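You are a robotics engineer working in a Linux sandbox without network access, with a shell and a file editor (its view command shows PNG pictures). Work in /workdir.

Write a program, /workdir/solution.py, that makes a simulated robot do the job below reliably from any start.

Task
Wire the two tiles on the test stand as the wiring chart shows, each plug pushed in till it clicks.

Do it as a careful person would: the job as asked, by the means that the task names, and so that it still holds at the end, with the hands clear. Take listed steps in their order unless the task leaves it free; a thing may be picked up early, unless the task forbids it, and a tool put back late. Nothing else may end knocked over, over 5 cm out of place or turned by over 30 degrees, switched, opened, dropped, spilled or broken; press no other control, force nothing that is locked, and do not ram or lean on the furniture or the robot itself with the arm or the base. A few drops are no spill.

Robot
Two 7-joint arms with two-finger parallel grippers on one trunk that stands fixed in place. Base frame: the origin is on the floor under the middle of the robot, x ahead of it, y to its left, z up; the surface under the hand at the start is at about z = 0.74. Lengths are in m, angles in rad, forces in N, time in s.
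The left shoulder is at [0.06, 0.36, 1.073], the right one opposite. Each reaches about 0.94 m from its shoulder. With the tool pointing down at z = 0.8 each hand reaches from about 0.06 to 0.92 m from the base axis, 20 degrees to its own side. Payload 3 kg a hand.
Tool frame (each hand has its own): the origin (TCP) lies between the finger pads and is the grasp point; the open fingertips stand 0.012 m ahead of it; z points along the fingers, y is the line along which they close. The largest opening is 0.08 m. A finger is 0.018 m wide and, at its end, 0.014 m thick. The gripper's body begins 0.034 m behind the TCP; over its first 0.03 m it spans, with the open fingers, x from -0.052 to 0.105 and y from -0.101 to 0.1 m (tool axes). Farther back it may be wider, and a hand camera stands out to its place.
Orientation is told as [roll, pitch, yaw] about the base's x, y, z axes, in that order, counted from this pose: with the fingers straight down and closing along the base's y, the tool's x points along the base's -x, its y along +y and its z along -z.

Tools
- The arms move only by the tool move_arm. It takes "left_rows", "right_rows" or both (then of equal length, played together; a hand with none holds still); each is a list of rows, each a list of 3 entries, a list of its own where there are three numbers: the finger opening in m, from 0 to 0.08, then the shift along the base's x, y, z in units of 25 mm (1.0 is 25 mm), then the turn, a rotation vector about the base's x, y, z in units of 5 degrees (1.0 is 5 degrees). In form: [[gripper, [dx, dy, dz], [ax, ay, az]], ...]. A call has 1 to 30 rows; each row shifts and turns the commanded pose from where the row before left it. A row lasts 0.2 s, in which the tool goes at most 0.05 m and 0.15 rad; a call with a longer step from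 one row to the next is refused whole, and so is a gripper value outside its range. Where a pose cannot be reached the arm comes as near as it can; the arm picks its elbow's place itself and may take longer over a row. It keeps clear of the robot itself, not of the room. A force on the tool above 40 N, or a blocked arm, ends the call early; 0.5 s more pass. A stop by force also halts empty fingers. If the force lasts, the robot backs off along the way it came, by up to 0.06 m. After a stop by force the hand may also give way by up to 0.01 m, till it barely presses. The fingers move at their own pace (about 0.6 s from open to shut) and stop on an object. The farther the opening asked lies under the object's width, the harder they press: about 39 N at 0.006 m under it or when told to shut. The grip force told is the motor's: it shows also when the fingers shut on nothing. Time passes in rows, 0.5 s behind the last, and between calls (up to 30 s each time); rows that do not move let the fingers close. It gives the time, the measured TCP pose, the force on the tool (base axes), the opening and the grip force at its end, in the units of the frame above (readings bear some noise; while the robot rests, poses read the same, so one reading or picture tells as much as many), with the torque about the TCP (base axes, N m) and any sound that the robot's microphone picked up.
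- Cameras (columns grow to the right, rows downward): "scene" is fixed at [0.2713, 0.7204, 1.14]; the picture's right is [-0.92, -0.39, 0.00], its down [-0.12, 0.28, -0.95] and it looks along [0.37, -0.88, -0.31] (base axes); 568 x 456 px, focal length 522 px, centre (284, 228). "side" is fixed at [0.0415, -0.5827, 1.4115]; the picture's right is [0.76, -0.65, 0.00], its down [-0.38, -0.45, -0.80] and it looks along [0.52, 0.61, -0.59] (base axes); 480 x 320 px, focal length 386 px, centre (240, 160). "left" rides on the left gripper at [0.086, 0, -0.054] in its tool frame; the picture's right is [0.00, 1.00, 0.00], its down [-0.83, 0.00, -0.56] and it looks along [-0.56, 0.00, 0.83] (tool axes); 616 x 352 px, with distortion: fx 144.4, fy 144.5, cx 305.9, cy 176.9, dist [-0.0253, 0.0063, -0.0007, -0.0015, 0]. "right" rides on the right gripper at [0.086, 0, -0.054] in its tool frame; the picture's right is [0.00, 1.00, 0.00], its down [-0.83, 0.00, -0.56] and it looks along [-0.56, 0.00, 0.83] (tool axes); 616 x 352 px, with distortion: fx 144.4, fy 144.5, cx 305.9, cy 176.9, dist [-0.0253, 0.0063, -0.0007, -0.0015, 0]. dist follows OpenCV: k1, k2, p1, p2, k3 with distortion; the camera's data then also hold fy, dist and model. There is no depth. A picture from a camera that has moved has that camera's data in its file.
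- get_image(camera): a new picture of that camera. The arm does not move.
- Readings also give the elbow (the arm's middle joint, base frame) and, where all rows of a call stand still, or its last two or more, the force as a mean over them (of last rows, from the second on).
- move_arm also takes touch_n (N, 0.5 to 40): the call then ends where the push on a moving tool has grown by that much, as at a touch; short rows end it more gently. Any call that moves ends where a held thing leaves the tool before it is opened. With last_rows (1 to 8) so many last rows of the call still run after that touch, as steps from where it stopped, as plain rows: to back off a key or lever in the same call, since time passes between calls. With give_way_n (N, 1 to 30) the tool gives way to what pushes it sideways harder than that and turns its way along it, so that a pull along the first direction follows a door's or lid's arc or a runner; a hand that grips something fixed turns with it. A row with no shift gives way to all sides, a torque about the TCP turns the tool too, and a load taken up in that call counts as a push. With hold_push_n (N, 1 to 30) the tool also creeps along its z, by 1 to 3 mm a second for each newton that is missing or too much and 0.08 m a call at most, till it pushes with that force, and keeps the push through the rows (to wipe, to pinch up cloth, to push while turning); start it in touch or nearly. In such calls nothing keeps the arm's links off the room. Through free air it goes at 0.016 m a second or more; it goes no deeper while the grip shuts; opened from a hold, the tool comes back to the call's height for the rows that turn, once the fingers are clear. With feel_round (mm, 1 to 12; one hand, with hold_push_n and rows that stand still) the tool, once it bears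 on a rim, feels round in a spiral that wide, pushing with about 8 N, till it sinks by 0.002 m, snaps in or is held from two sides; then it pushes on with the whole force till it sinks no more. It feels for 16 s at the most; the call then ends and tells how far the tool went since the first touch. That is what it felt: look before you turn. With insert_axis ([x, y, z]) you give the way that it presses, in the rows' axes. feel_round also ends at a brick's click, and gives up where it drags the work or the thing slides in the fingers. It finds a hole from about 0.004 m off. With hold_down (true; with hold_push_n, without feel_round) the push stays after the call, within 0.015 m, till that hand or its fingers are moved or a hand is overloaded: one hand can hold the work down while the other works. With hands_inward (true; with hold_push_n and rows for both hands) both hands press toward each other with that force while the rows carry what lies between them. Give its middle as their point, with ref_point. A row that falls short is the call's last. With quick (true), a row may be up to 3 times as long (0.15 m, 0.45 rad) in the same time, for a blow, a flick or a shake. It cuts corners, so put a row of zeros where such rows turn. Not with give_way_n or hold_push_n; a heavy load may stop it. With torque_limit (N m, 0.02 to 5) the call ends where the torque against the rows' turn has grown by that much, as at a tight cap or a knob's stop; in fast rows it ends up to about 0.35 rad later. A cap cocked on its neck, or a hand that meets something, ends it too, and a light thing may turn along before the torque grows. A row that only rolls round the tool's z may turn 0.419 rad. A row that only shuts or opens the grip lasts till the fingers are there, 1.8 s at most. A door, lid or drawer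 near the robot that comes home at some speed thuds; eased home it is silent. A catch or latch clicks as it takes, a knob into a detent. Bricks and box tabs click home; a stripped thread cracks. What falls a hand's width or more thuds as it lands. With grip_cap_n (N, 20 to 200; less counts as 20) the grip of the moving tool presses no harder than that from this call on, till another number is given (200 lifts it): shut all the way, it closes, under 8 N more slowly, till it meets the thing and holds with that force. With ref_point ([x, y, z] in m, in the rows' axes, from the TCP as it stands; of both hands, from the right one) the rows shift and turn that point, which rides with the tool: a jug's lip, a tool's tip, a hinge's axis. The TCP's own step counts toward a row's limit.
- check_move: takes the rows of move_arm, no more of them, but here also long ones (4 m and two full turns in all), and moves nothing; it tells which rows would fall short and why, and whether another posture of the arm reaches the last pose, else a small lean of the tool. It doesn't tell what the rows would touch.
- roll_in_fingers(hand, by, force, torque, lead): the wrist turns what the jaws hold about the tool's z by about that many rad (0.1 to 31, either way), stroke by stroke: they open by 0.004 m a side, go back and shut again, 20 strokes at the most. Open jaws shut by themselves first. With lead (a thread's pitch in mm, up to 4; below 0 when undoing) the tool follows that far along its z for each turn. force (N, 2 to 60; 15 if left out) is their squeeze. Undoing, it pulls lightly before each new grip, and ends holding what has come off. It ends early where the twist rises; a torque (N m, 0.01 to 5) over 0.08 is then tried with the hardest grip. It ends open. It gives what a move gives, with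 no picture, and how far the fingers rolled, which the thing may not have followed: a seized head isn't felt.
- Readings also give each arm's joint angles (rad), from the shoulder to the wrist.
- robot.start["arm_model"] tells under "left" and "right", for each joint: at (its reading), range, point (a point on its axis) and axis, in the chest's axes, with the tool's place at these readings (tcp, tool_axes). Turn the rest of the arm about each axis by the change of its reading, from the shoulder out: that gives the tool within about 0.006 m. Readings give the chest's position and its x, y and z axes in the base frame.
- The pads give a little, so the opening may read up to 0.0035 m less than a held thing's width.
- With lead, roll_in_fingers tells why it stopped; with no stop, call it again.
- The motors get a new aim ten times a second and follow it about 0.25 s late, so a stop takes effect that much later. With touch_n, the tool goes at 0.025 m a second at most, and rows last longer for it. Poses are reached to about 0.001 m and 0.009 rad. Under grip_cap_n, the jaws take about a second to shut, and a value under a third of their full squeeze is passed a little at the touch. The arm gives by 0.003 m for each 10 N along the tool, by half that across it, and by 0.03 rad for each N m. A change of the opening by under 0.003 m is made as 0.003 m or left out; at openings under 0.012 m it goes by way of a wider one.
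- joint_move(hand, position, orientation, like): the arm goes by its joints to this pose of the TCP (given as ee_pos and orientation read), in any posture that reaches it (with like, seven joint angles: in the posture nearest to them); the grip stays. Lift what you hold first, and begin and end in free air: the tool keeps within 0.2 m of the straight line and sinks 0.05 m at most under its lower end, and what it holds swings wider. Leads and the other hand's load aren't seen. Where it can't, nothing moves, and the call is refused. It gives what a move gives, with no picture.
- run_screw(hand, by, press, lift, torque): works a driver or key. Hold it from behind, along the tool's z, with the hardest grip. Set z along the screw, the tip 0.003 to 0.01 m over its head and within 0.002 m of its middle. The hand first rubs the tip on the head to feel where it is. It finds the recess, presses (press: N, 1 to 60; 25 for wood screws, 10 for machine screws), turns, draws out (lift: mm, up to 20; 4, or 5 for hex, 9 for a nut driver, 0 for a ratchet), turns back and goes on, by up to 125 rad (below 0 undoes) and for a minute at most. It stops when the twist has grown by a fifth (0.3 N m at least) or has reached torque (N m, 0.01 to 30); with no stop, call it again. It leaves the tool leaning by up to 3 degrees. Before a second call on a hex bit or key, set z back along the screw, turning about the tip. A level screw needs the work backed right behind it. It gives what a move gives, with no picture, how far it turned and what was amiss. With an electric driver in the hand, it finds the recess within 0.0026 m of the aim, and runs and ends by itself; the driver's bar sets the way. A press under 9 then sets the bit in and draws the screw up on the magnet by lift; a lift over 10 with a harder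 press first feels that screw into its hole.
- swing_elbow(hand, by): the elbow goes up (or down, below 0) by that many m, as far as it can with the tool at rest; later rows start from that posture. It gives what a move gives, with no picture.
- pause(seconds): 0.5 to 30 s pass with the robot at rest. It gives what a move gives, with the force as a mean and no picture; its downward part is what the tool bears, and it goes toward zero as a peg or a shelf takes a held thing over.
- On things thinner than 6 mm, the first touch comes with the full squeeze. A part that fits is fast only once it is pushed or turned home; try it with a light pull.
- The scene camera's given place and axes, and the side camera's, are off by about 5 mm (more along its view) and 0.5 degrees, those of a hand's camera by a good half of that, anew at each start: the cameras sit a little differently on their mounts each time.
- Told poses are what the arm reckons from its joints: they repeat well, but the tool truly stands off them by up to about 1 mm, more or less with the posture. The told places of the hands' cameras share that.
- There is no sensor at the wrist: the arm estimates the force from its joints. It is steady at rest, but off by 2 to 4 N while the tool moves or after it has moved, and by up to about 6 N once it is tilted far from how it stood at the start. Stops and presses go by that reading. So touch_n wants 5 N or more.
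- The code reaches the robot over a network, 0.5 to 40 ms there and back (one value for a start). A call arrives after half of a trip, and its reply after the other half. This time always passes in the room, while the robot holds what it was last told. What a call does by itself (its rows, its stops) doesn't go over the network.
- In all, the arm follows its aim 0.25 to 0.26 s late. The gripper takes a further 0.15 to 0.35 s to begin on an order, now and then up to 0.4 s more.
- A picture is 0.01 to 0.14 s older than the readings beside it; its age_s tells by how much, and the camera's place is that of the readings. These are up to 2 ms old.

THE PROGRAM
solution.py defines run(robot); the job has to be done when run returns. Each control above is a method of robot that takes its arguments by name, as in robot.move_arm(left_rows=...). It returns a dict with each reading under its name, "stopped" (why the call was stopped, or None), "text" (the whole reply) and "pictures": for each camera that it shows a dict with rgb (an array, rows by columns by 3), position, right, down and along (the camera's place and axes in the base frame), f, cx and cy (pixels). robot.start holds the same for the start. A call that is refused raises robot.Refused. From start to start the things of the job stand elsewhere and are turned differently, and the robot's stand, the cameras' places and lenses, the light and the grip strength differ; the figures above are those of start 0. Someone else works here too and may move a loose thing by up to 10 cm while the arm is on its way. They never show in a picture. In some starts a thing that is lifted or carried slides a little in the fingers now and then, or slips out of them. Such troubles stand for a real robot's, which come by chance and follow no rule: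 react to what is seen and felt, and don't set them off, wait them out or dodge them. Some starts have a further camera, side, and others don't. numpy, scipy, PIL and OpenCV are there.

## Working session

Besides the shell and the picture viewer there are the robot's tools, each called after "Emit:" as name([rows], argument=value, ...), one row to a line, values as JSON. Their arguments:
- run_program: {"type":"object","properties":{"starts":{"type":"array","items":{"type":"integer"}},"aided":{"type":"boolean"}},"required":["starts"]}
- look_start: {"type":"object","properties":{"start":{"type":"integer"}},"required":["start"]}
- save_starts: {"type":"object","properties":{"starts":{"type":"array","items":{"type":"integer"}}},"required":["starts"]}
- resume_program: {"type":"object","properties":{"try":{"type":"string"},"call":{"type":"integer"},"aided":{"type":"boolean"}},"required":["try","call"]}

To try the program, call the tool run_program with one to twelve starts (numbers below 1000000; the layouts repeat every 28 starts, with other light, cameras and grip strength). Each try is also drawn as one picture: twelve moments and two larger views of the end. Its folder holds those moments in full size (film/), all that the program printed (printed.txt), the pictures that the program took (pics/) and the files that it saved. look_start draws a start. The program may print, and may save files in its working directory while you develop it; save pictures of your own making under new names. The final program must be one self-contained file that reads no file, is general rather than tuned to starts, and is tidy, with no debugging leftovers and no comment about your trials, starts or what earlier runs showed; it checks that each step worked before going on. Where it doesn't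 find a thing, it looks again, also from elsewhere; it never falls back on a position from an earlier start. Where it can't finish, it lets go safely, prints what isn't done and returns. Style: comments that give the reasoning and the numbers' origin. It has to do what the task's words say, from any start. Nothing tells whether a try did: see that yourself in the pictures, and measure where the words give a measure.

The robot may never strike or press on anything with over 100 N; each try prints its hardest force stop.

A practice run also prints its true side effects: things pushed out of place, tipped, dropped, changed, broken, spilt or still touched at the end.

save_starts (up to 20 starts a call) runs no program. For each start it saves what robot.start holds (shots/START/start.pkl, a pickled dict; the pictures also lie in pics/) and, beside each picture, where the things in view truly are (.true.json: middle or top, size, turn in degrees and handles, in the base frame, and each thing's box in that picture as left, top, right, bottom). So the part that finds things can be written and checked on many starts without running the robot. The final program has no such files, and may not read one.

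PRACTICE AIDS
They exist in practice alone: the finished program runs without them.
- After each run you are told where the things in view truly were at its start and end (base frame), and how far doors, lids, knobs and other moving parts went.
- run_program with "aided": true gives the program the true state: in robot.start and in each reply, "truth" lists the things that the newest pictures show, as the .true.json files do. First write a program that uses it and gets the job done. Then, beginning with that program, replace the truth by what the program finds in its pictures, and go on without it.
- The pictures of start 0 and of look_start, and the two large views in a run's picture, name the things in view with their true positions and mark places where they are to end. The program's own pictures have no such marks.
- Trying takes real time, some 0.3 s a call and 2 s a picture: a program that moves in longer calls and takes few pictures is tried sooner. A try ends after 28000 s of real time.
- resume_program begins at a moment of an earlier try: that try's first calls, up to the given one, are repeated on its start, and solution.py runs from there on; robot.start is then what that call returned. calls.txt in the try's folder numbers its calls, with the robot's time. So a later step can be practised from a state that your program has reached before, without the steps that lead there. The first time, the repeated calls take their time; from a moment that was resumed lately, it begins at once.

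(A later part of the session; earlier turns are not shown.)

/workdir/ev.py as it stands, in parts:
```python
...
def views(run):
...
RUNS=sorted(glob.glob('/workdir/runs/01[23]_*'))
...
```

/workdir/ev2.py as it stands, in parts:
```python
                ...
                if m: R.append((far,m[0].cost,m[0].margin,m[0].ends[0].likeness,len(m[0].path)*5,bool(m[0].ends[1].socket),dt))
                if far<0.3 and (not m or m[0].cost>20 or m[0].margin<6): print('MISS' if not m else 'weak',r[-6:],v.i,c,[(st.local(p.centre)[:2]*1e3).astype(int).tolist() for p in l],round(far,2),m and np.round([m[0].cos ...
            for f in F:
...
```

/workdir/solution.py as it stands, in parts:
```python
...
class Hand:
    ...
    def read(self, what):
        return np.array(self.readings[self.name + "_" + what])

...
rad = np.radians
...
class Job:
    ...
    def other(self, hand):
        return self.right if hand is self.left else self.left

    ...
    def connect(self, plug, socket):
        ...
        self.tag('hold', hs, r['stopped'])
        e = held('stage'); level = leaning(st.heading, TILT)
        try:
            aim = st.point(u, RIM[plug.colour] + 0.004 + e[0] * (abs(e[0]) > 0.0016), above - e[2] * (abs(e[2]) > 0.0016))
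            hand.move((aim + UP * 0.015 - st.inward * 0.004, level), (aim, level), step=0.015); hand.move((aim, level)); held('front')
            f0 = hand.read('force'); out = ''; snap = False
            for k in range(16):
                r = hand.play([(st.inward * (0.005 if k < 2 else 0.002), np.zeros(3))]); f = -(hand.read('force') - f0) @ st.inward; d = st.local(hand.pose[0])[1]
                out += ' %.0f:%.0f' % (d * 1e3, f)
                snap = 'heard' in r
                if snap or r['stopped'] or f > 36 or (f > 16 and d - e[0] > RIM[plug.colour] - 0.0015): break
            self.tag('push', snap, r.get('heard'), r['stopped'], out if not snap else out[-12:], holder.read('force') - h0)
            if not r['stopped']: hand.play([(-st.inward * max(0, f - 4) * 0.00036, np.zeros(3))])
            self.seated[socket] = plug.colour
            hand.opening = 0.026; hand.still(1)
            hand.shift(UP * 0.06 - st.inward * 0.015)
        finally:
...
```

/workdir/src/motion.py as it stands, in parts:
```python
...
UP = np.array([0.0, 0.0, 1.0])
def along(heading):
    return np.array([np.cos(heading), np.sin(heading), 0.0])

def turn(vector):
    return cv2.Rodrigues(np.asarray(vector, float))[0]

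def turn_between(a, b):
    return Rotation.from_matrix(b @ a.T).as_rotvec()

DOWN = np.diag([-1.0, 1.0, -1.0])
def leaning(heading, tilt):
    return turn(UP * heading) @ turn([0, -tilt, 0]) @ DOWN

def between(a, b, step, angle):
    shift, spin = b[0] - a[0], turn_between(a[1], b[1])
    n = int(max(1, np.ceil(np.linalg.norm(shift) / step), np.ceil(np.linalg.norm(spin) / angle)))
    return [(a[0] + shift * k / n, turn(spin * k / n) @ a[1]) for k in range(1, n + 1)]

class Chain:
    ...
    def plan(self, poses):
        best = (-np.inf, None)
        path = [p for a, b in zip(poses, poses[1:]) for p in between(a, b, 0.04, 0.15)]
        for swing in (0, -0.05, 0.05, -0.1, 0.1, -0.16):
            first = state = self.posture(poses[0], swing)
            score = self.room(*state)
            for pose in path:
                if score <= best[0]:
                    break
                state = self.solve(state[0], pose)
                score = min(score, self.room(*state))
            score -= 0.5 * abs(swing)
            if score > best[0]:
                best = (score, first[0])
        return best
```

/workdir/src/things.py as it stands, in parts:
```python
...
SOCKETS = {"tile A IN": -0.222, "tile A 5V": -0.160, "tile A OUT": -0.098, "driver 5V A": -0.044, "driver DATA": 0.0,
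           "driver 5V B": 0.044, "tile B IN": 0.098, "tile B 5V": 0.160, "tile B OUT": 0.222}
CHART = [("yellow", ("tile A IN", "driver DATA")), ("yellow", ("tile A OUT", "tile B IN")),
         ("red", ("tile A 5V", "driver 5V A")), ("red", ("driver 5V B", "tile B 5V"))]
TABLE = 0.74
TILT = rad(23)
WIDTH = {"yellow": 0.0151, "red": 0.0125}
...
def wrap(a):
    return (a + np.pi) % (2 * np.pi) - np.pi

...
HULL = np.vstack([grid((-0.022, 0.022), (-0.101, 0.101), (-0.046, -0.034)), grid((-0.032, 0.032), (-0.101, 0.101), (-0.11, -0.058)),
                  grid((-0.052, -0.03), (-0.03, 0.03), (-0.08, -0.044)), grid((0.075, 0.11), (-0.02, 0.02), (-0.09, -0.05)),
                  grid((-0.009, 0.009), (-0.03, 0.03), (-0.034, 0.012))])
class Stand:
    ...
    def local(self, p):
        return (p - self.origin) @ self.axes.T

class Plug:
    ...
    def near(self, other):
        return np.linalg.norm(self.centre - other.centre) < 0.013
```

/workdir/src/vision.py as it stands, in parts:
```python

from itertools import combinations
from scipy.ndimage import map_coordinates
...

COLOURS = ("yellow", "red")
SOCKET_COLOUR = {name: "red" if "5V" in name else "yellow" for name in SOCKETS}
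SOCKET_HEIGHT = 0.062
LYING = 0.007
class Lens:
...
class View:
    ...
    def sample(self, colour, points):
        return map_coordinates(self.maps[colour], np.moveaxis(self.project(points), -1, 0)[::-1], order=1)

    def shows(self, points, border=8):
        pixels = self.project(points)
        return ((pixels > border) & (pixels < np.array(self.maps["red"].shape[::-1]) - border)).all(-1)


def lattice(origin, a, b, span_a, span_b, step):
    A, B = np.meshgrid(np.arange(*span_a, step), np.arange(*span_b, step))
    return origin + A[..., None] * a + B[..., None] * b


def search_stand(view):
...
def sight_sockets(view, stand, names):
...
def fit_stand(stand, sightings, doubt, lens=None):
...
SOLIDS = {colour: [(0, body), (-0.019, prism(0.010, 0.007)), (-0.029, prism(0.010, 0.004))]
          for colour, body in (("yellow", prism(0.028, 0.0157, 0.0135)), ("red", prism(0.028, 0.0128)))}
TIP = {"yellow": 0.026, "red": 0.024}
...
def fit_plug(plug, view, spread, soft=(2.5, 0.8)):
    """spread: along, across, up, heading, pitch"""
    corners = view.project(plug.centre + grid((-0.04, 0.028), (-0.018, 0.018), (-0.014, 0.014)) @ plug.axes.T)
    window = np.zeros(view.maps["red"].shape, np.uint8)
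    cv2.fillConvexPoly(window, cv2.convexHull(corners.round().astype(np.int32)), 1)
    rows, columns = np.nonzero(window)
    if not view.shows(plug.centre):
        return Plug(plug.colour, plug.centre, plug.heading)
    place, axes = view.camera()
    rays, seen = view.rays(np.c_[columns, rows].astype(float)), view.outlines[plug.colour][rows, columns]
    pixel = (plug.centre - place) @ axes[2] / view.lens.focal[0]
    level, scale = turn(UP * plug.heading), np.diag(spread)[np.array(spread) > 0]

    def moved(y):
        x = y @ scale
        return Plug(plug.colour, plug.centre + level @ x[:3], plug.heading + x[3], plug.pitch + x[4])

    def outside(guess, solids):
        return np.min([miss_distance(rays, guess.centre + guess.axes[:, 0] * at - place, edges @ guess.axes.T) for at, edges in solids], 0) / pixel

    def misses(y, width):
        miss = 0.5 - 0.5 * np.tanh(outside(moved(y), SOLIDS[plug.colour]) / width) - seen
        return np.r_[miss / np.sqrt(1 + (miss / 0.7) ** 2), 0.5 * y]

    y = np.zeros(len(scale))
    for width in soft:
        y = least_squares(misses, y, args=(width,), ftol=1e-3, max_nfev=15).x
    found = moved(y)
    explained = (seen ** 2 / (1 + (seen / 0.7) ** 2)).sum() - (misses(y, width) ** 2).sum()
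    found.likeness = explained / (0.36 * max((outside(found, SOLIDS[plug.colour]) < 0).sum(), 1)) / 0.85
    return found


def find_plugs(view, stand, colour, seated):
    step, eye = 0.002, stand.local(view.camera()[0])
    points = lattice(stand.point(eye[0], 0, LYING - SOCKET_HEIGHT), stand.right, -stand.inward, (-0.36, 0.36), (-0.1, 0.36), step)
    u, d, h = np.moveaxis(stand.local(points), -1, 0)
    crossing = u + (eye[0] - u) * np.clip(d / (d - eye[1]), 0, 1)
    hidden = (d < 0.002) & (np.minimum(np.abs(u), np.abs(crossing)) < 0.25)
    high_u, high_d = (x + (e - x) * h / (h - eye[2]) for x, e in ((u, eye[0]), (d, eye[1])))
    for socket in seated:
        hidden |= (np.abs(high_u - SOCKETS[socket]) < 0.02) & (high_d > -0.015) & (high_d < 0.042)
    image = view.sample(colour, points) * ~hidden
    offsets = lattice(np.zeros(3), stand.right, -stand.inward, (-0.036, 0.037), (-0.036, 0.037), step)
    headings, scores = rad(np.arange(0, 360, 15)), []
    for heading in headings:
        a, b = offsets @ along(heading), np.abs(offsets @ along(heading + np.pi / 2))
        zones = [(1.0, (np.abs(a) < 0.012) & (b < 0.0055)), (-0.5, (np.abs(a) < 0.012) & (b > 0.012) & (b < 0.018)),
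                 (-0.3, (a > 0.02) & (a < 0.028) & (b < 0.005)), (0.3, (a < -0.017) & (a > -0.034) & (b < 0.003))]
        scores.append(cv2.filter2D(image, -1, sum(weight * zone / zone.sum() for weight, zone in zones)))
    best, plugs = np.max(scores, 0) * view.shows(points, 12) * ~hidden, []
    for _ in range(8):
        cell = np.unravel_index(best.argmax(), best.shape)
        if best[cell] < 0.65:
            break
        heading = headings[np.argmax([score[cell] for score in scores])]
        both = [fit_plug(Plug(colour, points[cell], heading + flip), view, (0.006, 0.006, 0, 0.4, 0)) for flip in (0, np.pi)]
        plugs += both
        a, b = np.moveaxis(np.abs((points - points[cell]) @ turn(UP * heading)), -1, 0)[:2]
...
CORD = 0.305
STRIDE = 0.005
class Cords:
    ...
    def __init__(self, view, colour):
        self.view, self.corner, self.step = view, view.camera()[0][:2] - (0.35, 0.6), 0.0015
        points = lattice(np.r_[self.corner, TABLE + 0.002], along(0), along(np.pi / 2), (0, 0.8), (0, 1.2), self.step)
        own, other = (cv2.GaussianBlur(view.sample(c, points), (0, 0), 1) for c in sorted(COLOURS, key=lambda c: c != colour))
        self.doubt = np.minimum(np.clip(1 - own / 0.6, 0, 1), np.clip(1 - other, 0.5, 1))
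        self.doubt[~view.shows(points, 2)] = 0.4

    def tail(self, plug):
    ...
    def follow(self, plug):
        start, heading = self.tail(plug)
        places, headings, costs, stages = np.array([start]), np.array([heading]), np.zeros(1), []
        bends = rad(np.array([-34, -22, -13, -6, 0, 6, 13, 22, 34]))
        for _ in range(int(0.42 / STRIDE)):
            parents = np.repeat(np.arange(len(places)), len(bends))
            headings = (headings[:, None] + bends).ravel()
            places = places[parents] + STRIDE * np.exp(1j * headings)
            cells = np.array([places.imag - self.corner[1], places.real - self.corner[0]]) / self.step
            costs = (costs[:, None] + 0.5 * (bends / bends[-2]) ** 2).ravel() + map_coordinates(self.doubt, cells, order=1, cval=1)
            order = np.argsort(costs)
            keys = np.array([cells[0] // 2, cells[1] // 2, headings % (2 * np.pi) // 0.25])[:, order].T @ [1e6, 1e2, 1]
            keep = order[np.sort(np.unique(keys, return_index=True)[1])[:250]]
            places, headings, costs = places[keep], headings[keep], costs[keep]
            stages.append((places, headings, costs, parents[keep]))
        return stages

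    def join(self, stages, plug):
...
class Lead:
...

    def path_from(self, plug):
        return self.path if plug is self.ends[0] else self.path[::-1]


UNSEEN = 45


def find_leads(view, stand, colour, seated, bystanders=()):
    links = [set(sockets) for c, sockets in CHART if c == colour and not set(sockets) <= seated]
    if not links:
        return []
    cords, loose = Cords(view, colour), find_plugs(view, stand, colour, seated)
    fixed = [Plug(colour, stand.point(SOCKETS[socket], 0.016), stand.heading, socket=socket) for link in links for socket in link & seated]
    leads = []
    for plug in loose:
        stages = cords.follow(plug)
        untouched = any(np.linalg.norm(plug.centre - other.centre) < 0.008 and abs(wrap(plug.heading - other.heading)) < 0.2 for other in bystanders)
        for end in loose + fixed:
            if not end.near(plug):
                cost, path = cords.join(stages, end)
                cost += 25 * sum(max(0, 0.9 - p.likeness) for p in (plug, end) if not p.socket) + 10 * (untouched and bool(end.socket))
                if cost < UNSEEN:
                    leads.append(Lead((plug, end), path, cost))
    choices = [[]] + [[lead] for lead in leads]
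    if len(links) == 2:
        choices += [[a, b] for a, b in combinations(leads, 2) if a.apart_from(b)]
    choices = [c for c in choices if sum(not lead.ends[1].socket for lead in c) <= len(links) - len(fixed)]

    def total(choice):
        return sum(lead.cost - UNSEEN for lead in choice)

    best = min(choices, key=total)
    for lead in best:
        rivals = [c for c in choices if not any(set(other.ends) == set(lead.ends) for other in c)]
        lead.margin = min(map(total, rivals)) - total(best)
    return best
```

View /workdir/v/m.png

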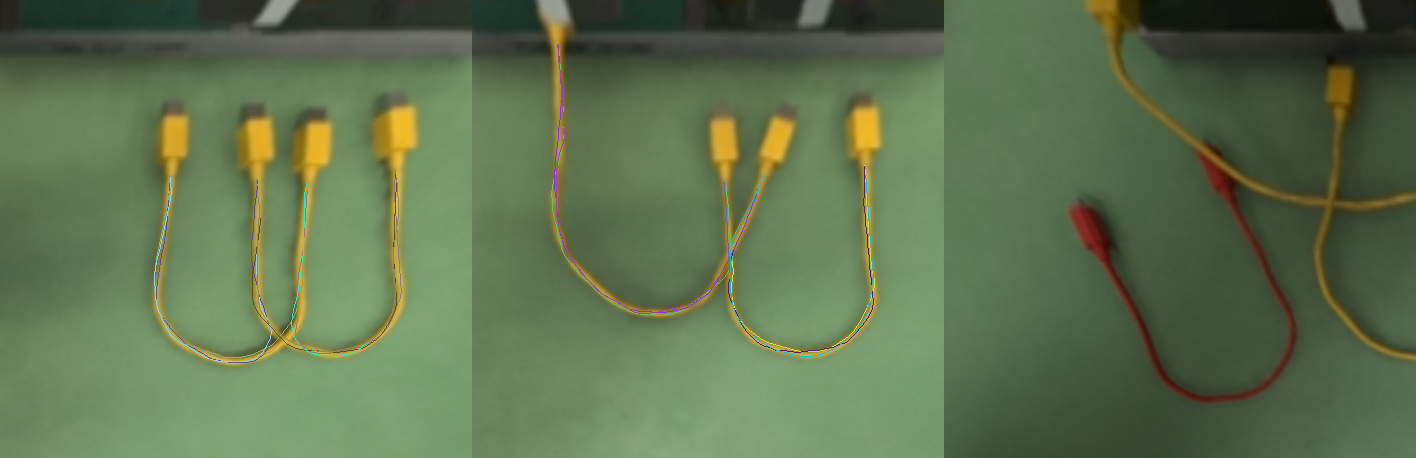

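```bash
cd /workdir && python3 - <<'EOF'
s=open('src/vision.py').read()
s=s.replace('''        own, other = (cv2.GaussianBlur(view.sample(c, points), (0, 0), 1) for c in sorted(COLOURS, key=lambda c: c != colour))
        self.doubt = np.minimum(np.clip(1 - own / 0.6, 0, 1), np.clip(1 - other, 0.5, 1))
        self.doubt[~view.shows(points, 2)] = 0.4
''','''        own, other = (cv2.GaussianBlur(view.sample(c, points), (0, 0), 1.2) for c in (colour, OTHER[colour]))
        self.doubt = 2 * np.minimum(np.clip(1 - own / 0.7, 0, 1), np.clip(1 - other, 0.4, 1))
        self.doubt[~view.shows(points, 2)] = 0.8
''')
s=s.replace("bends = rad(np.array([-34, -22, -13, -6, 0, 6, 13, 22, 34]))","bends = rad(np.array([-34, -22, -14, -8, -4, 0, 4, 8, 14, 22, 34]))")
s=s.replace("0.5 * (bends / bends[-2]) ** 2","(bends / rad(15)) ** 2").replace("order=1, cval=1)","order=1, cval=2)")
s=s.replace("headings % (2 * np.pi) // 0.25]","headings % (2 * np.pi) // 0.15]").replace("[:250]","[:400]")
s=s.replace("UNSEEN = 45","UNSEEN = 60")
s=s.replace('COLOURS = ("yellow", "red")','COLOURS = ("yellow", "red")\nOTHER = {"yellow": "red", "red": "yellow"}')
s=s.replace('''        return np.r_[miss / np.sqrt(1 + (miss / 0.7) ** 2), 0.5 * y]''','''        return np.r_[bare * miss / np.sqrt(1 + (miss / 0.7) ** 2), 0.5 * y]''')
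s=s.replace('''    pixel = (plug.centre - place)''','''    bare = 1 - view.maps[OTHER[plug.colour]][rows, columns]
    pixel = (plug.centre - place)''')
s=s.replace("explained = (seen ** 2 / (1","explained = ((bare * seen) ** 2 / (1")
s=s.replace("explained / (0.36 * max((outside(found, SOLIDS[plug.colour]) < 0).sum(), 1)) / 0.85","explained / (0.3 * max(np.sqrt(bare[outside(found, SOLIDS[plug.colour]) < 0] * 0.9 + 0.1).sum(), 1))")
s=s.replace('''    image = view.sample(colour, points) * ~hidden
''','''    image = view.sample(colour, points) * ~hidden
    covered = view.sample(OTHER[colour], points) * (cv2.GaussianBlur(image, (0, 0), 3) > 0.2)
''')
s=s.replace('''        scores.append(cv2.filter2D(image, -1, sum(weight * zone / zone.sum() for weight, zone in zones)))
''','''        kernels = [weight * zone / zone.sum() for weight, zone in zones]
        scores.append(cv2.filter2D(image, -1, sum(kernels)) + cv2.filter2D(covered, -1, 0.8 * kernels[0]))
''')
s=s.replace('''        untouched = any(np.linalg.norm(plug.centre - other.centre) < 0.008 and abs(wrap(plug.heading - other.heading)) < 0.2 for other in bystanders)
''','''        unmoved = max([np.exp(-(np.linalg.norm(plug.centre - old.centre) / 0.007) ** 2 - (wrap(plug.heading - old.heading) / rad(6)) ** 2) for old in before] + [0])
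''').replace("10 * (untouched and bool(end.socket))","12 * unmoved * bool(end.socket)").replace("bystanders=()","before=()")
s=s.replace("cost += 25 * sum(max(0, 0.9 -","cost += 40 * sum(max(0, 0.9 -")
open('src/vision.py','w').write(s)
s=open('ev2.py').read().replace("m[0].cost>20 or m[0].margin<6","m[0].cost>30 or m[0].margin<12"); open('ev2.py','w').write(s)
EOF
export OMP_NUM_THREADS=1 OPENBLAS_NUM_THREADS=1; (python3 ev2.py 0 > v/a.txt 2>&1 & python3 ev2.py 1 > v/b.txt 2>&1; wait); cat v/a.txt v/b.txt | cut -c1-160 | head -70
python3 - <<'EOF'
exec(open('/workdir/ev.py').read())
# how much does the partner / a bystander move when the first plug is seated
P=[];B=[]
for r in RUNS:
    V,_=views(r); O=[v for v in V if v.tag=='over']
    for a,b in zip(O,O[1:]):
        for l in b.leads:
            if len(l)!=2: continue
            z=[p.centre[2]>0.795 for p in l]
            if all(z): continue
            for p in l:
                if p.centre[2]>0.795: continue
                old=[(np.linalg.norm(q.centre-p.centre),abs(wrap(q.heading-p.heading)),sum(x.centre[2]>0.795 for x in m)) for m in a.leads for q in m if q.colour==p.colour and len(m)==2]
                if not old: continue
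                d,h,n=min(old)
                if any(z) and n==0: P.append((round(d*1e3),round(np.degrees(h))))
print(sorted(P,key=lambda x:x[1]))
EOF
```

```text
weak start2 19 yellow [[-43, 139], [52, 146]] 0.11 [9. 9.]
weak start6 13 yellow [[38, 60], [134, 64]] 0.22 [ 8. 11.]
weak start6 13 yellow [[95, 63], [191, 55]] 0.27 [10. 11.]
weak start6 19 yellow [[1, 14], [131, 62]] 0.07 [7. 0.]
weak start6 19 yellow [[95, 63], [191, 55]] 0.13 [9. 0.]
0 2 [  0.06   6.67   8.01   0.85 304.6    0.     1.08]
0 20 [  0.11   8.39  42.18   0.94 305.     0.     1.24]
0 50 [  0.18   9.42  46.14   0.99 310.     0.     1.44]
0 80 [  0.25  16.    51.04   1.05 310.     0.     1.75]
0 98 [  0.3   21.41  51.8    1.09 315.     0.     2.19]
1 2 [  0.04   6.76   5.71   0.78 334.     1.     0.91]
1 20 [  0.05   7.23  47.04   0.89 345.     1.     1.09]
1 50 [  0.07   9.28  49.4    1.02 350.     1.     1.24]
1 80 [  0.18  11.92  51.8    1.08 355.     1.     1.53]
1 98 [  0.27  14.63  53.24   1.12 374.     1.     2.15]
weak start3 43 red [[-159, 15], [-163, 44]] 0.0 [12.  9.]
MISS start5 47 red [[-43, 15], [-263, 20]] 0.12 []
FALSE start5 47 red [[-264, 21], [-44, 16]] [10.15, 49.85, 1.05, 0.0]
MISS start5 60 red [[-43, 15], [-263, 20]] 0.16 []
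FALSE start5 60 red [[-264, 21], [-44, 16]] [15.52, 44.48, 1.0, 0.0]
FALSE start5 61 red [[-264, 21], [-43, 15]] [17.63, 42.37, 0.94, 0.0]
0 2 [  0.04   7.4   18.05   0.85 305.     0.     1.08]
0 20 [  0.1    8.    43.6    0.99 305.     0.     1.24]
0 50 [  0.17   9.08  47.77   1.03 310.     0.     1.49]
0 80 [  0.24  10.61  51.39   1.08 310.     0.     1.67]
0 98 [  0.29  19.95  52.42   1.12 315.     0.     2.11]
1 2 [  0.01   6.4   11.21   0.69 305.     1.     0.86]
1 20 [  0.05   7.32  46.97   0.94 345.     1.     1.05]
1 50 [  0.07   8.06  51.82   1.05 350.     1.     1.25]
1 80 [  0.21  10.92  52.6    1.09 355.     1.     1.45]
1 98 [  0.27  20.5   53.08   1.13 385.     1.     1.68]
[(0, 1), (1, 1), (1, 2), (1, 3), (1, 5), (2, 8), (2, 13), (2, 14), (4, 16), (3, 18), (4, 19), (2, 20), (6, 20), (3, 21), (5, 22), (5, 25), (2, 27), (3, 28), (7, 31), (7, 34), (8, 36), (9, 39), (7, 39), (10, 43), (4, 45), (6, 45), (5, 47), (6, 48), (5, 51), (6, 51), (8, 59), (8, 60), (10, 62), (16, 65), (10, 74), (11, 129)]
```

```bash
cd /workdir && cat > src/hand.py <<'EOF'

class Setback(Exception):
    """A step did not work. The job looks again and goes on from what it sees."""


STILL = (np.zeros(3), np.zeros(3))


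class Hand:
    def __init__(self, robot, readings, name):
        self.robot, self.readings, self.name = robot, readings, name
        self.chain = Chain(robot.start, name)
        self.side = self.chain.side
        self.opening = 0.08
        self.lens = Lens(robot.start["pictures"][name], self.pose)
        self.stand = None

    def read(self, what):
        return np.array(self.readings[self.name + "_" + what])

    @property
    def pose(self):
        return self.read("ee_pos"), Rotation.from_euler("xyz", self.read("orientation")).as_matrix() @ DOWN

    @property
    def holding(self):
        return self.opening == 0 and self.read("width") > 0.0015

    def play(self, steps, **options):
        rows = [[self.opening, (shift / 0.025).tolist(), (np.degrees(spin) / 5).tolist()] for shift, spin in steps]
        for i in range(0, len(rows), 30):
            reply = self.robot.move_arm(**{self.name + "_rows": rows[i:i + 30]}, **options)
            self.readings.update(reply)
            if reply["stopped"]:
                break
        return reply

    def nudge(self, shift):
        return self.play([(shift, np.zeros(3))])

    def move(self, *poses, **options):
        path = [self.pose]
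        for pose in poses:
            path += between(path[-1], pose, 0.04, 0.13)
        return self.play([(b[0] - a[0], turn_between(a[1], b[1])) for a, b in zip(path, path[1:])], **options)["stopped"]

    def reach(self, *poses, **options):
        stopped = self.move(*poses, **options)
        if np.linalg.norm(self.pose[0] - poses[-1][0]) > 0.005:
            raise Setback(f"the {self.name} hand did not arrive: {stopped}")

    def grip(self, opening):
        self.opening = opening
        self.play([STILL])

    def can_follow(self, poses):
        return self.chain.plan(poses)[0] > -0.05

    def travel(self, *poses):
        if self.pose[0][2] < FREE_AIR - 0.01:
            self.reach(at_height(self.pose, FREE_AIR))
        place, axes = poses[0]
        try:
            self.readings.update(self.robot.joint_move(hand=self.name, position=place.tolist(), like=self.chain.plan(poses)[1].tolist(),
                                                       orientation=Rotation.from_matrix(axes @ DOWN).as_euler("xyz").tolist()))
        except self.robot.Refused as refusal:
            TAG('refused', self.name, str(refusal)[:100])
        if np.linalg.norm(self.pose[0] - place) > 0.005:
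            self.reach(poses[0])

    def park(self):
        pose = (np.array([0.47, 0.33 * self.side, 1.08]), DOWN)
        if np.linalg.norm(self.pose[0] - pose[0]) > 0.01:
            self.travel(pose)

    def look(self):
        self.play([STILL])
        return View(self.robot.get_image(camera=self.name)["pictures"][self.name]["rgb"], self.lens, self.pose)
EOF
cat > src/job.py <<'EOF'

FREE_AIR = TABLE + 0.19
CARRY = TABLE + 0.122
GRIP = np.array([-0.004, 0, 0.0085])
OPEN = 0.028
TUG = 9
ROOM = 0.022


def at_height(pose, z):
    return np.r_[pose[0][:2], z], pose[1]


def grip_pose(plug, slew=0.0, tilt=TILT):
    return plug.centre + turn(UP * plug.heading) @ GRIP, leaning(plug.heading + slew, tilt)


def hand_room(stand, pose, wired):
    points = stand.local(pose[0] + HULL @ pose[1].T)
    boxes = [((-0.25, -0.085, -1), (0.25, 0, 0.06))] + [((SOCKETS[s] - 0.008, 0, -1), (SOCKETS[s] + 0.008, 0.04, 0.007)) for s in wired]
    return min(np.linalg.norm(np.maximum(0, np.maximum(low - points, points - high)), axis=1).min() for low, high in np.array(boxes))


def cord_room(stand, points, wired):
    u, d, _ = np.moveaxis(stand.local(points), -1, 0)
    room = np.ones_like(u)
    for _, sockets in CHART:
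        ends = [SOCKETS[socket] for socket in sockets if socket in wired]
        if len(ends) == 1:
            room = np.minimum(room, np.hypot(u - ends[0], np.maximum(d - 0.1, 0)))
        elif ends:
            half = abs(ends[1] - ends[0]) / 2
            depth = 0.85 * np.sqrt((CORD / 2) ** 2 - half ** 2 - 0.055 ** 2)
            x, y = u - np.mean(ends), np.maximum(d - 0.04, 1e-6)
            room = np.minimum(room, np.hypot(x, y) * (1 - 1 / np.hypot(x / half, y / depth)))
    return room


def short(value, least):
    return np.maximum(0, least - value)


class Ground:
    """Rates places on the table for one plug of a lead."""

    def __init__(self, view, stand, lead, plug, wired, toward):
        self.stand, self.plug, self.wired, self.toward = stand, plug, wired, toward
        self.path, self.partner = lead.path_from(plug), lead.partner(plug)
        self.step = 0.002
        points = lattice(stand.point(0, 0, LYING - SOCKET_HEIGHT), stand.right, -stand.inward, (-0.45, 0.45), (0, 0.27), self.step)
        empty = (sum(view.sample(colour, points - UP * 0.005) for colour in COLOURS) < 0.5).astype(np.uint8)
        cv2.polylines(empty, [self.cells(self.path).round().astype(np.int32)], False, 1, 6)
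        cv2.circle(empty, self.cells(plug.centre).round().astype(int).tolist(), 12, 1, -1)
        self.gaps = cv2.distanceTransform(empty, cv2.DIST_L2, 5) * self.step
        self.places = points[::5, ::5].reshape(-1, 3)

    def cells(self, points):
        return (self.stand.local(points)[..., :2] + (0.45, 0)) / self.step

    def gap(self, points):
        return map_coordinates(self.gaps, self.cells(np.atleast_2d(points)).T[::-1], order=1, mode="nearest")

    def fault(self, places):
        u, d, _ = self.stand.local(places).T
        span = np.linalg.norm(places - self.partner.centre, axis=1)
        fault = 20 * (short(cord_room(self.stand, places, self.wired), 0.04) + short(d, 0.095) + short(0.33, np.abs(u)))
        fault += 3 * short(0.16, d) + 5 * short(self.gap(places), 0.035) + np.linalg.norm(places - self.toward, axis=1)
        return fault + (20 * short(0.25, span) if self.partner.socket else 3 * short(span, 0.07) + short(0.2, span))

    def spots(self):
        faults, spots = self.fault(self.places), []
        for _ in range(4):
            spots.append(self.places[faults.argmin()])
            faults[np.linalg.norm(self.places - spots[-1], axis=1) < 0.045] = np.inf
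        return spots

    def drags(self, seated):
        drags, (_, d, _) = [], self.stand.local(self.places).T
        for k in range(3, min(len(self.path) - 10, 36), 2):
            point, trail = self.path[k], 0.024 + (k + 1) * STRIDE
            rest = np.r_[self.path[:max(k - 8, 0)], self.path[k + 8:]]
            gap = min(self.gap(point)[0], np.linalg.norm(rest - point, axis=1).min())
            offsets = self.plug.centre - self.places
            distances = np.linalg.norm(offsets, axis=1)
            faults = self.fault(self.places + offsets * np.minimum(1, trail / np.maximum(distances, 1e-6))[:, None])
            faults += 0.3 * np.linalg.norm(self.places - point, axis=1) + 20 * short(d, 0.08) + short(distances, trail + 0.02) * 20
            faults += 20 * sum(short(cord_room(self.stand, point + share * (self.places - point), seated), 0.015) for share in (0.3, 0.6, 1))
            if self.partner.socket:
                tail = self.partner.centre - 0.024 * self.stand.inward
                faults += 40 * short(CORD - k * STRIDE - 0.025, np.linalg.norm(self.places - tail, axis=1))
            fault = faults.min() + 40 * short(cord_room(self.stand, point, seated), ROOM) + 15 * short(gap, 0.025) + 0.5 * trail
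            course = self.path[k - 2] - self.path[k + 2]
            drags.append((fault, point, np.arctan2(course[1], course[0]), self.places[faults.argmin()]))
        return [drag[1:] for drag in sorted(drags, key=lambda drag: drag[0])]


class Job:
    def __init__(self, robot):
        self.robot, readings = robot, dict(robot.start)
        self.left, self.right = self.hands = [Hand(robot, readings, name) for name in ("left", "right")]
        self.stand, self.seated = None, set()
        self.before, self.snags = [], []

    def other(self, hand):
        return self.right if hand is self.left else self.left

    def nearer_first(self, point):
        return sorted(self.hands, key=lambda hand: -hand.side * point[1])

    def start_with(self, hand, *poses):
        self.other(hand).park()
        hand.travel(*poses)

    def empty_sockets(self):
        return [name for name in SOCKETS if name not in self.seated]

    # --- the stand

    def locate_stand(self):
        for place in ((0.5, 0.05, 0.98), (0.5, -0.12, 0.98), (0.42, 0.18, 1.0), (0.56, -0.02, 1.02)):
            hand = self.nearer_first(place)[0]
            self.start_with(hand, (np.array(place), leaning(0, rad(10))))
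            TAG('pic', 'survey')
            score, stand = search_stand(hand.look())
            if score > 6 and all(self.calibrate(each, stand) for each in (hand, self.other(hand))):
                self.stand = hand.stand
                return
        raise Setback("the test stand was not found")

    def calibrate(self, hand, stand):
        places = [(0.12, 0.08, 0.13, 0, 10), (0.1, 0.06, 0.08, 0, 0), (0.06, 0.10, 0.06, -25, 23)]
        if not self.seated:
            places += [(0.06, 0.05, 0.02, 0, 23), (0.16, 0.05, 0.02, 0, 23)]
        places += [(0.16, 0.10, 0.06, 25, 23)]

        def pose(u, d, h, heading, tilt):
            return stand.point(-hand.side * u, d, h), leaning(stand.heading - hand.side * rad(heading), rad(tilt))

        def sightings():
            return [sighting for view in views for sighting in sight_sockets(view, stand, self.empty_sockets())]

        self.start_with(hand, *[pose(*place) for place in places])
        views, expected = [], len(self.empty_sockets())
        for place in places:
            hand.reach(pose(*place))
            TAG('pic', 'cal')
            views.append(hand.look())
            if len(views) == 2:
                if len(sightings()) < expected / 2:
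                    return False
                stand, _ = fit_stand(stand, sightings(), 0.02)
        for _ in range(2):
            stand, miss = fit_stand(stand, sightings(), 0.02, None if hand.stand else hand.lens)
        TAG('cal', hand.name, len(sightings()), round(miss, 2), stand.origin, stand.heading, hand.lens.error)
        if miss < 0.6:
            hand.stand = stand
        return miss < 0.6

    def overview(self, u):
        pose = self.stand.point(u, 0.125, 0.13), leaning(self.stand.heading, rad(-10))
        hand = self.nearer_first(pose[0])[0]
        self.start_with(hand, pose)
        TAG('pic', 'over')
        view = hand.look()
        sightings = sight_sockets(view, hand.stand, SOCKETS)
        in_sight = [name for name in self.empty_sockets() if abs(SOCKETS[name] - u) < 0.25]
        shift = np.linalg.norm(fit_stand(hand.stand, sightings, 0.01)[0].origin - hand.stand.origin) if sightings else 0
        if shift > 0.007 or (not sightings and len(in_sight) > 4):
            self.stand = None
            raise Setback("the test stand has moved")
        self.seated -= {name for _, name, _ in sightings}
        return view

    # --- which plug next

    def find_lead(self, colour, link, focus):
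        middle, best = np.mean([SOCKETS[socket] for socket in link]), None
        outward = -1 if middle < -0.01 else 1
        for offset in (0, 0.13 * outward, -0.13 * outward, 0.24 * outward):
            u = np.clip(focus + offset, -0.32, 0.32)
            view = self.overview(u)
            leads = find_leads(view, self.stand, colour, self.seated, self.before)
            begun = self.seated & set(link)
            fitting = [lead for lead in leads if {lead.ends[1].socket} - {None} == begun]
            if not fitting:
                continue
            lead = max(fitting, key=lambda lead: outward * self.across(lead))
            doubt = short(30, lead.cost) + short(lead.margin, CLEAR_MARGIN) + 200 * short(0.16, abs(self.across(lead) - u))
            if not best or doubt < best[0]:
                best = doubt, view, lead, [other for other in leads if other is not lead]
            if doubt == 0:
                break
        if not best:
            raise Setback(f"no {colour} lead was found")
        _, view, lead, others = best
        return view, lead, others + find_leads(view, self.stand, OTHER[colour], self.seated)

    def across(self, lead):
        return np.mean([self.stand.local(plug.centre)[0] for plug in lead.ends])

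    def grips(self, plug, wired, tilts=(TILT,)):
        if cord_room(self.stand, plug.centre, wired) < ROOM or any(plug.near(snag) for snag in self.snags):
            return []
        grips = [(slew, tilt) for tilt in tilts for slew in rad([0, 12, -12, 24, -24, 36, -36])]
        return [grip for grip in grips if hand_room(self.stand, grip_pose(plug, *grip), wired) > 0.005]

    def first_end(self, lead, link):
        ends = sorted(lead.ends, key=lambda plug: self.stand.local(plug.centre)[0])

        def trouble(i, j):
            u, partner = SOCKETS[link[j]], ends[1 - i]
            span = np.linalg.norm(self.stand.point(u, 0.04) - partner.centre + 0.024 * partner.axes[:, 0])
            aside = (self.stand.local(partner.centre)[0] - u) * (1 - 2 * i)
            return short(0.17, span) + 1.5 * short(aside, 0.07) + 0.04 * (i != j) + 0.05 * abs(self.stand.local(ends[i].centre)[0] - u)

        i, j = min(product((0, 1), repeat=2), key=lambda choice: trouble(*choice))
        return ends[i], link[j], ends[1 - i], link[1 - j]

    def advance(self, colour, link, focus, tidy):
        view, lead, others = self.find_lead(colour, link, focus)
        TAG('lead', link[0], [self.where(p) for p in lead.ends], round(lead.cost), round(lead.margin), len(others))

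        def ground(lead, plug, wired, socket=None):
            return Ground(view, self.stand, lead, plug, wired, self.stand.point(SOCKETS[socket], 0.1, LYING - SOCKET_HEIGHT) if socket else plug.centre)

        after = self.seated | set(link)
        for other in others if tidy else []:
            for plug in (end for end in other.ends if not end.socket):
                if cord_room(self.stand, plug.centre, link) < ROOM or (self.grips(plug, self.seated) and not self.grips(plug, after)):
                    earlier = {s for c, sockets in CHART for s in sockets if COLOURS.index(c) < COLOURS.index(plug.colour)}
                    return self.shift(ground(other, plug, after | earlier))
        if lead.ends[1].socket:
            plug, (socket,) = lead.ends[0], set(link) - self.seated
            if tidy and lead.margin < CLEAR_MARGIN:
                return self.shift(ground(lead, plug, self.seated, socket))
        else:
            plug, socket, partner, second = self.first_end(lead, link)
            if tidy and not self.grips(partner, self.seated | {socket}):
                return self.shift(ground(lead, partner, self.seated | {socket}, second))
        site = ground(lead, plug, self.seated, socket)
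        for grip, hand in product(self.grips(plug, self.seated), self.nearer_first(plug.centre + self.stand.point(SOCKETS[socket]))):
            onward = [self.stage(socket), (self.stand.point(SOCKETS[socket], 0.017, GRIP[2]), leaning(self.stand.heading, TILT))]
            if hand.side * SOCKETS[socket] <= 0 and hand.can_follow(self.course(grip_pose(plug, *grip), onward)):
                self.before = [end for each in [lead] + others for end in each.ends if end is not plug]
                return self.connect(hand, site, grip, onward, socket)
        return self.shift(site)

    # --- handling

    def course(self, grip, onward):
        u, d, _ = self.stand.local(grip[0])
        return [at_height(grip, FREE_AIR), grip, at_height(grip, CARRY), at_height((self.stand.point(u, max(d, 0.05)), grip[1]), CARRY), *onward]

    def pick(self, hand, plug, grip, onward):
        TAG('pick', hand.name, self.where(plug), np.degrees(grip))
        self.start_with(hand, *self.course(grip_pose(plug, *grip), onward))
        hand.opening = OPEN
        plug = Plug(plug.colour, np.r_[plug.centre[:2], hand.stand.origin[2] - SOCKET_HEIGHT + LYING], plug.heading)
        for height, spread in ((0.125, 0.01), (0.05, 0.004)):
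            hand.reach(at_height(grip_pose(plug, *grip), TABLE + height + 0.015), **({"touch_n": TUG} if height < 0.1 else {}))
            TAG('pic', 'above' if height > 0.1 else 'near')
            plug = fit_plug(plug, hand.look(), (spread, spread, 0, 0.3, 0))
            TAG('fit', plug.colour, plug.centre, plug.heading, round(plug.likeness, 2))
            if plug.likeness < 0.6:
                raise Setback("the plug is not where it was seen")
        pose = grip_pose(plug, *grip)
        if hand_room(self.stand, pose, self.seated) < 0.002:
            self.snags.append(plug)
            raise Setback("the plug lies too near the stand")
        hand.reach(pose, touch_n=TUG)
        hand.grip(0)
        TAG('width', hand.read('width'), (hand.pose[0] - pose[0]) * 1e3, hand.read('force'))
        if not -0.003 < hand.read("width") - WIDTH[plug.colour] < 0.005:
            self.let_go(hand)
            raise Setback("the fingers did not close on the plug")
        pose, offset = hand.pose, (plug.centre - hand.pose[0]) @ turn(UP * plug.heading) * (1, 0, 1)
        self.before = [old for old in self.before if not old.near(plug)]
        stopped = hand.move(*self.course(pose, onward[:1])[2:], touch_n=TUG)
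        if not hand.holding:
            raise Setback("the plug slipped out of the fingers")
        if stopped:
            TAG('tug', stopped[:100], hand.read('force'), self.stand.local(hand.pose[0]) * 1e3)
            self.snags.append(plug)
            self.put_down(hand, pose)
            raise Setback("a cord is caught")
        return offset

    def put_down(self, hand, pose):
        for _ in range(3):
            hand.move(at_height(pose, hand.pose[0][2]), (pose[0] + UP * 0.002, pose[1]), touch_n=TUG)
            if np.linalg.norm(hand.pose[0] - pose[0]) < 0.025 or not hand.holding:
                break
        self.let_go(hand)

    def let_go(self, hand):
        hand.grip(OPEN)
        hand.move(at_height(hand.pose, FREE_AIR))

    def resting(self, spot, tilt=TILT):
        return grip_pose(Plug(None, spot, self.stand.heading), 0, tilt)

    def shift(self, ground):
        plug = ground.plug
        for grip, spot, hand in product(self.grips(plug, self.seated, (TILT, 0))[::2], ground.spots(), self.nearer_first(plug.centre)):
            goal = self.resting(spot, grip[1])
            onward = [at_height(goal, CARRY), goal]
            if hand.can_follow(self.course(grip_pose(plug, *grip), onward)):
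                TAG('shift', self.where(plug), (self.stand.local(spot) * 1e3)[:2])
                self.pick(hand, plug, grip, onward)
                return self.put_down(hand, goal)
        for (point, heading, goal), flip in product(ground.drags(self.seated), (0, np.pi)):
            heading = wrap(2 * (heading - self.stand.heading)) / 2 + self.stand.heading + flip
            for hand in self.nearer_first(point):
                low = hand.stand.origin[2] - SOCKET_HEIGHT + 0.012
                poses = [at_height((p, leaning(heading, 0)), z) for p, z in ((point, FREE_AIR), (point, low), (point, low + 0.01), (goal, low + 0.01), (goal, low + 0.003))]
                if min(hand_room(self.stand, pose, self.seated) for pose in poses[1:]) > 0.005 and hand.can_follow(poses):
                    TAG('drag', hand.name, self.where(plug), (self.stand.local(point) * 1e3)[:2], (self.stand.local(goal) * 1e3)[:2], round(np.degrees(heading)))
                    return self.drag(hand, poses)
        raise Setback("neither hand can get at the plug or its cord")

    def drag(self, hand, poses):
        self.start_with(hand, *poses)
        hand.opening = OPEN
        hand.reach(at_height(poses[1], TABLE + 0.08))
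        hand.move(poses[1], touch_n=6)
        hand.grip(0)
        TAG('cord', hand.read('width'), (hand.pose[0] - poses[1][0]) * 1e3, hand.read('force'))
        caught = hand.holding
        if caught:
            stopped = hand.move(*poses[2:], touch_n=TUG)
            TAG('dragged', stopped, hand.read('force'))
        self.let_go(hand)
        if not caught:
            raise Setback("the fingers missed the cord")

    # --- plugging in

    def stage(self, socket, aside=0.0):
        return at_height((self.stand.point(SOCKETS[socket] + aside, 0.05), leaning(self.stand.heading, TILT)), CARRY)

    def connect(self, hand, ground, grip, onward, socket):
        aside = 0.025 * np.sign(self.stand.local(ground.partner.centre)[0] - SOCKETS[socket])
        offset = self.pick(hand, ground.plug, grip, [self.stage(socket, aside), *onward])
        holder, held_down = self.other(hand), False
        try:
            for search in ((0, 0), (0, 0), (0, 0.002), (0, -0.002), (0.002, 0), (-0.002, 0)):
                nose, axes = self.take_aim(hand, ground.plug.colour, offset)
                if not held_down:
                    hand.reach(self.stage(socket))
                    held_down = True
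                    self.hold_stand(holder, socket)
                front = hand.stand.point(SOCKETS[socket] + search[0], 0.005, search[1]) - axes @ nose, axes
                if self.push_home(hand, front):
                    self.seated.add(socket)
                    self.snags.clear()
                    hand.grip(0.026)
                    hand.move((hand.pose[0] + UP * 0.06 - self.stand.inward * 0.015, hand.pose[1]))
                    return
                aside = -aside
                hand.reach(self.stage(socket, aside), touch_n=TUG)
            raise Setback("the plug does not go in")
        finally:
            if held_down:
                holder.move(at_height(holder.pose, FREE_AIR + 0.04))
            if hand.holding:
                hand.move(self.stage(socket), touch_n=2 * TUG)
                holder.park()
                goals = [self.resting(spot) for spot in ground.spots()]
                self.put_down(hand, next((goal for goal in goals if hand.can_follow([hand.pose, goal])), goals[0]))

    def take_aim(self, hand, colour, offset):
        TAG('pic', 'stage')
        view, (place, axes) = hand.look(), hand.pose
        sightings = sight_sockets(view, hand.stand, self.empty_sockets())
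        if sightings:
            old = hand.stand
            hand.stand, _ = fit_stand(hand.stand, sightings, 0.002)
            TAG('restand', len(sightings), old.local(hand.stand.origin) * 1e3, np.degrees(hand.stand.heading - old.heading))
        heading = self.stand.heading
        plug = fit_plug(Plug(colour, place + turn(UP * heading) @ offset, heading), view, (0.001, 0.002, 0.003, 0, 0.2))
        slid = (plug.centre - place) @ turn(UP * heading) - offset
        TAG('held', colour, offset * 1e3, slid * 1e3, np.degrees(plug.pitch), round(plug.likeness, 2))
        if plug.likeness < 0.5 or abs(plug.pitch) > rad(9) or np.abs(slid).max() > 0.005:
            raise Setback("the plug sits askew in the fingers")
        return (plug.centre + TIP[colour] * plug.axes[:, 0] - place) @ axes, leaning(hand.stand.heading, np.clip(TILT - plug.pitch, rad(21), rad(28)))

    def hold_stand(self, holder, socket):
        u = np.clip(SOCKETS[socket] - holder.side * 0.22, -0.225, 0.225)
        heading = self.stand.heading - holder.side * rad(60)
        top, axes = holder.stand.point(u, -0.013, 0.076), leaning(heading, rad(30))
        holder.travel((top + UP * 0.1 - along(heading) * 0.04, axes), (top, axes))
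        holder.opening = 0
        holder.reach((top + UP * 0.005, axes))
        holder.play([STILL])
        rest = holder.read("force")[2]
        for _ in range(6):
            missing = 24 - (holder.read("force")[2] - rest)
            if missing < 4:
                return
            holder.nudge(-UP * min(0.005, missing * 0.00028))
        TAG('hold', missing)
        if missing > 10:
            self.stand = None
            raise Setback("the stand is not under the holding hand")

    def push_home(self, hand, front):
        inward = hand.stand.inward
        hand.reach((front[0] + UP * 0.015 - inward * 0.004, front[1]), front, touch_n=TUG)
        hand.move(front)
        TAG('pic', 'front'); DEV and hand.look()
        rest, trace = hand.read("force"), ''
        for step in [0.005] * 2 + [0.002] * 14:
            reply = hand.nudge(inward * step)
            force, depth = (rest - hand.read("force")) @ inward, (hand.pose[0] - front[0]) @ inward - 0.005
            trace += ' %.0f:%.0f' % (depth * 1e3, force)
            clicked = "snap" in reply.get("heard", "")
            if clicked or reply["stopped"] or force > 36 or (force > 15 and depth < 0.003):
                break
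        TAG('push', clicked, reply['stopped'], trace, 'tcp d %.1f' % (hand.stand.local(hand.pose[0])[1] * 1e3))
        if not reply["stopped"]:
            hand.nudge(-inward * max(0, force - 4) * 0.00036)
        if not clicked:
            hand.move((front[0] - inward * 0.004, front[1]))
        return clicked

    def where(self, p):
        l = self.stand.local(p.centre); return '%s(%.0f %.0f h%.0f)' % (p.colour[0], l[0] * 1e3, l[1] * 1e3, np.degrees(wrap(p.heading - self.stand.heading)))

    # --- the whole job

    def wire(self, colour, link):
        focus = np.mean([SOCKETS[socket] for socket in link]) * (1.8 if colour == "red" else 0.6)
        for step in range(14):
            if set(link) <= self.seated:
                return
            try:
                if not self.stand:
                    self.locate_stand()
                self.advance(colour, link, focus, step < 7)
            except (Setback, self.robot.Refused) as setback:
                TAG('SETBACK', str(setback)[:200])
                print(f"{link[0]} - {link[1]}: {setback}"[:120])
                for hand in self.hands:
                    if hand.pose[0][2] < FREE_AIR - 0.01:
                        self.let_go(hand)

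    def work(self):
        for _ in range(2):
            for colour, link in CHART:
                self.wire(colour, link)
            if self.stand:
                self.overview(-0.1)
                self.overview(0.1)
            missing = [link for _, link in CHART if not set(link) <= self.seated]
            if not missing:
                break
        for hand in self.hands:
            hand.park()
        print("Not wired: " + "; ".join(" - ".join(link) for link in missing) if missing else "All four leads clicked home.")


def run(robot):
    Job(robot).work()
EOF
cat > src/dev.py <<'EOF'

import pickle
DEV = True
LOG = []
def TAG(*a): LOG.append(('tag', a, None))
class Spy:
    """dev only: logs every call"""
    def __init__(s, r): s._r = r; s.start = r.start; s.Refused = r.Refused; LOG.append(('start', {}, r.start))
    def __getattr__(s, n):
        def f(**k):
            out = getattr(s._r, n)(**k); LOG.append((n, k, out))
            return out
        return f
_run = run
def run(robot):
    np.set_printoptions(precision=4, suppress=True, linewidth=220)
    try: _run(Spy(robot))
    finally: pickle.dump(LOG, open('log.pkl', 'wb'))
EOF
python3 - <<'EOF'
s=open('/workdir/src/vision.py').read()
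s=s.replace("from itertools import combinations","from itertools import combinations, product").replace("UNSEEN = 60","UNSEEN = 60\nCLEAR_MARGIN = 6")
s=s.replace("    def path_from(self, plug):","    def partner(self, plug):\n        return self.ends[plug is self.ends[0]]\n\n    def path_from(self, plug):")
open('/workdir/src/vision.py','w').write(s)
s=open('/workdir/src/motion.py').read()
s=s.replace("path = [p for a, b in zip(poses, poses[1:]) for p in between(a, b, 0.04, 0.15)]","path = [p for a, b in zip(poses, poses[1:]) for p in between(a, b, 0.04, 0.15)]")
open('/workdir/src/motion.py','w').write(s)
EOF
echo 'cd /workdir && cat src/motion.py src/things.py src/vision.py src/hand.py src/job.py src/dev.py > solution.py && python3 -c "import solution"' > build.sh; sh build.sh; python3 -m pyflakes solution.py 2>&1 | head
```

```text
python3.13: No module named pyflakes
```

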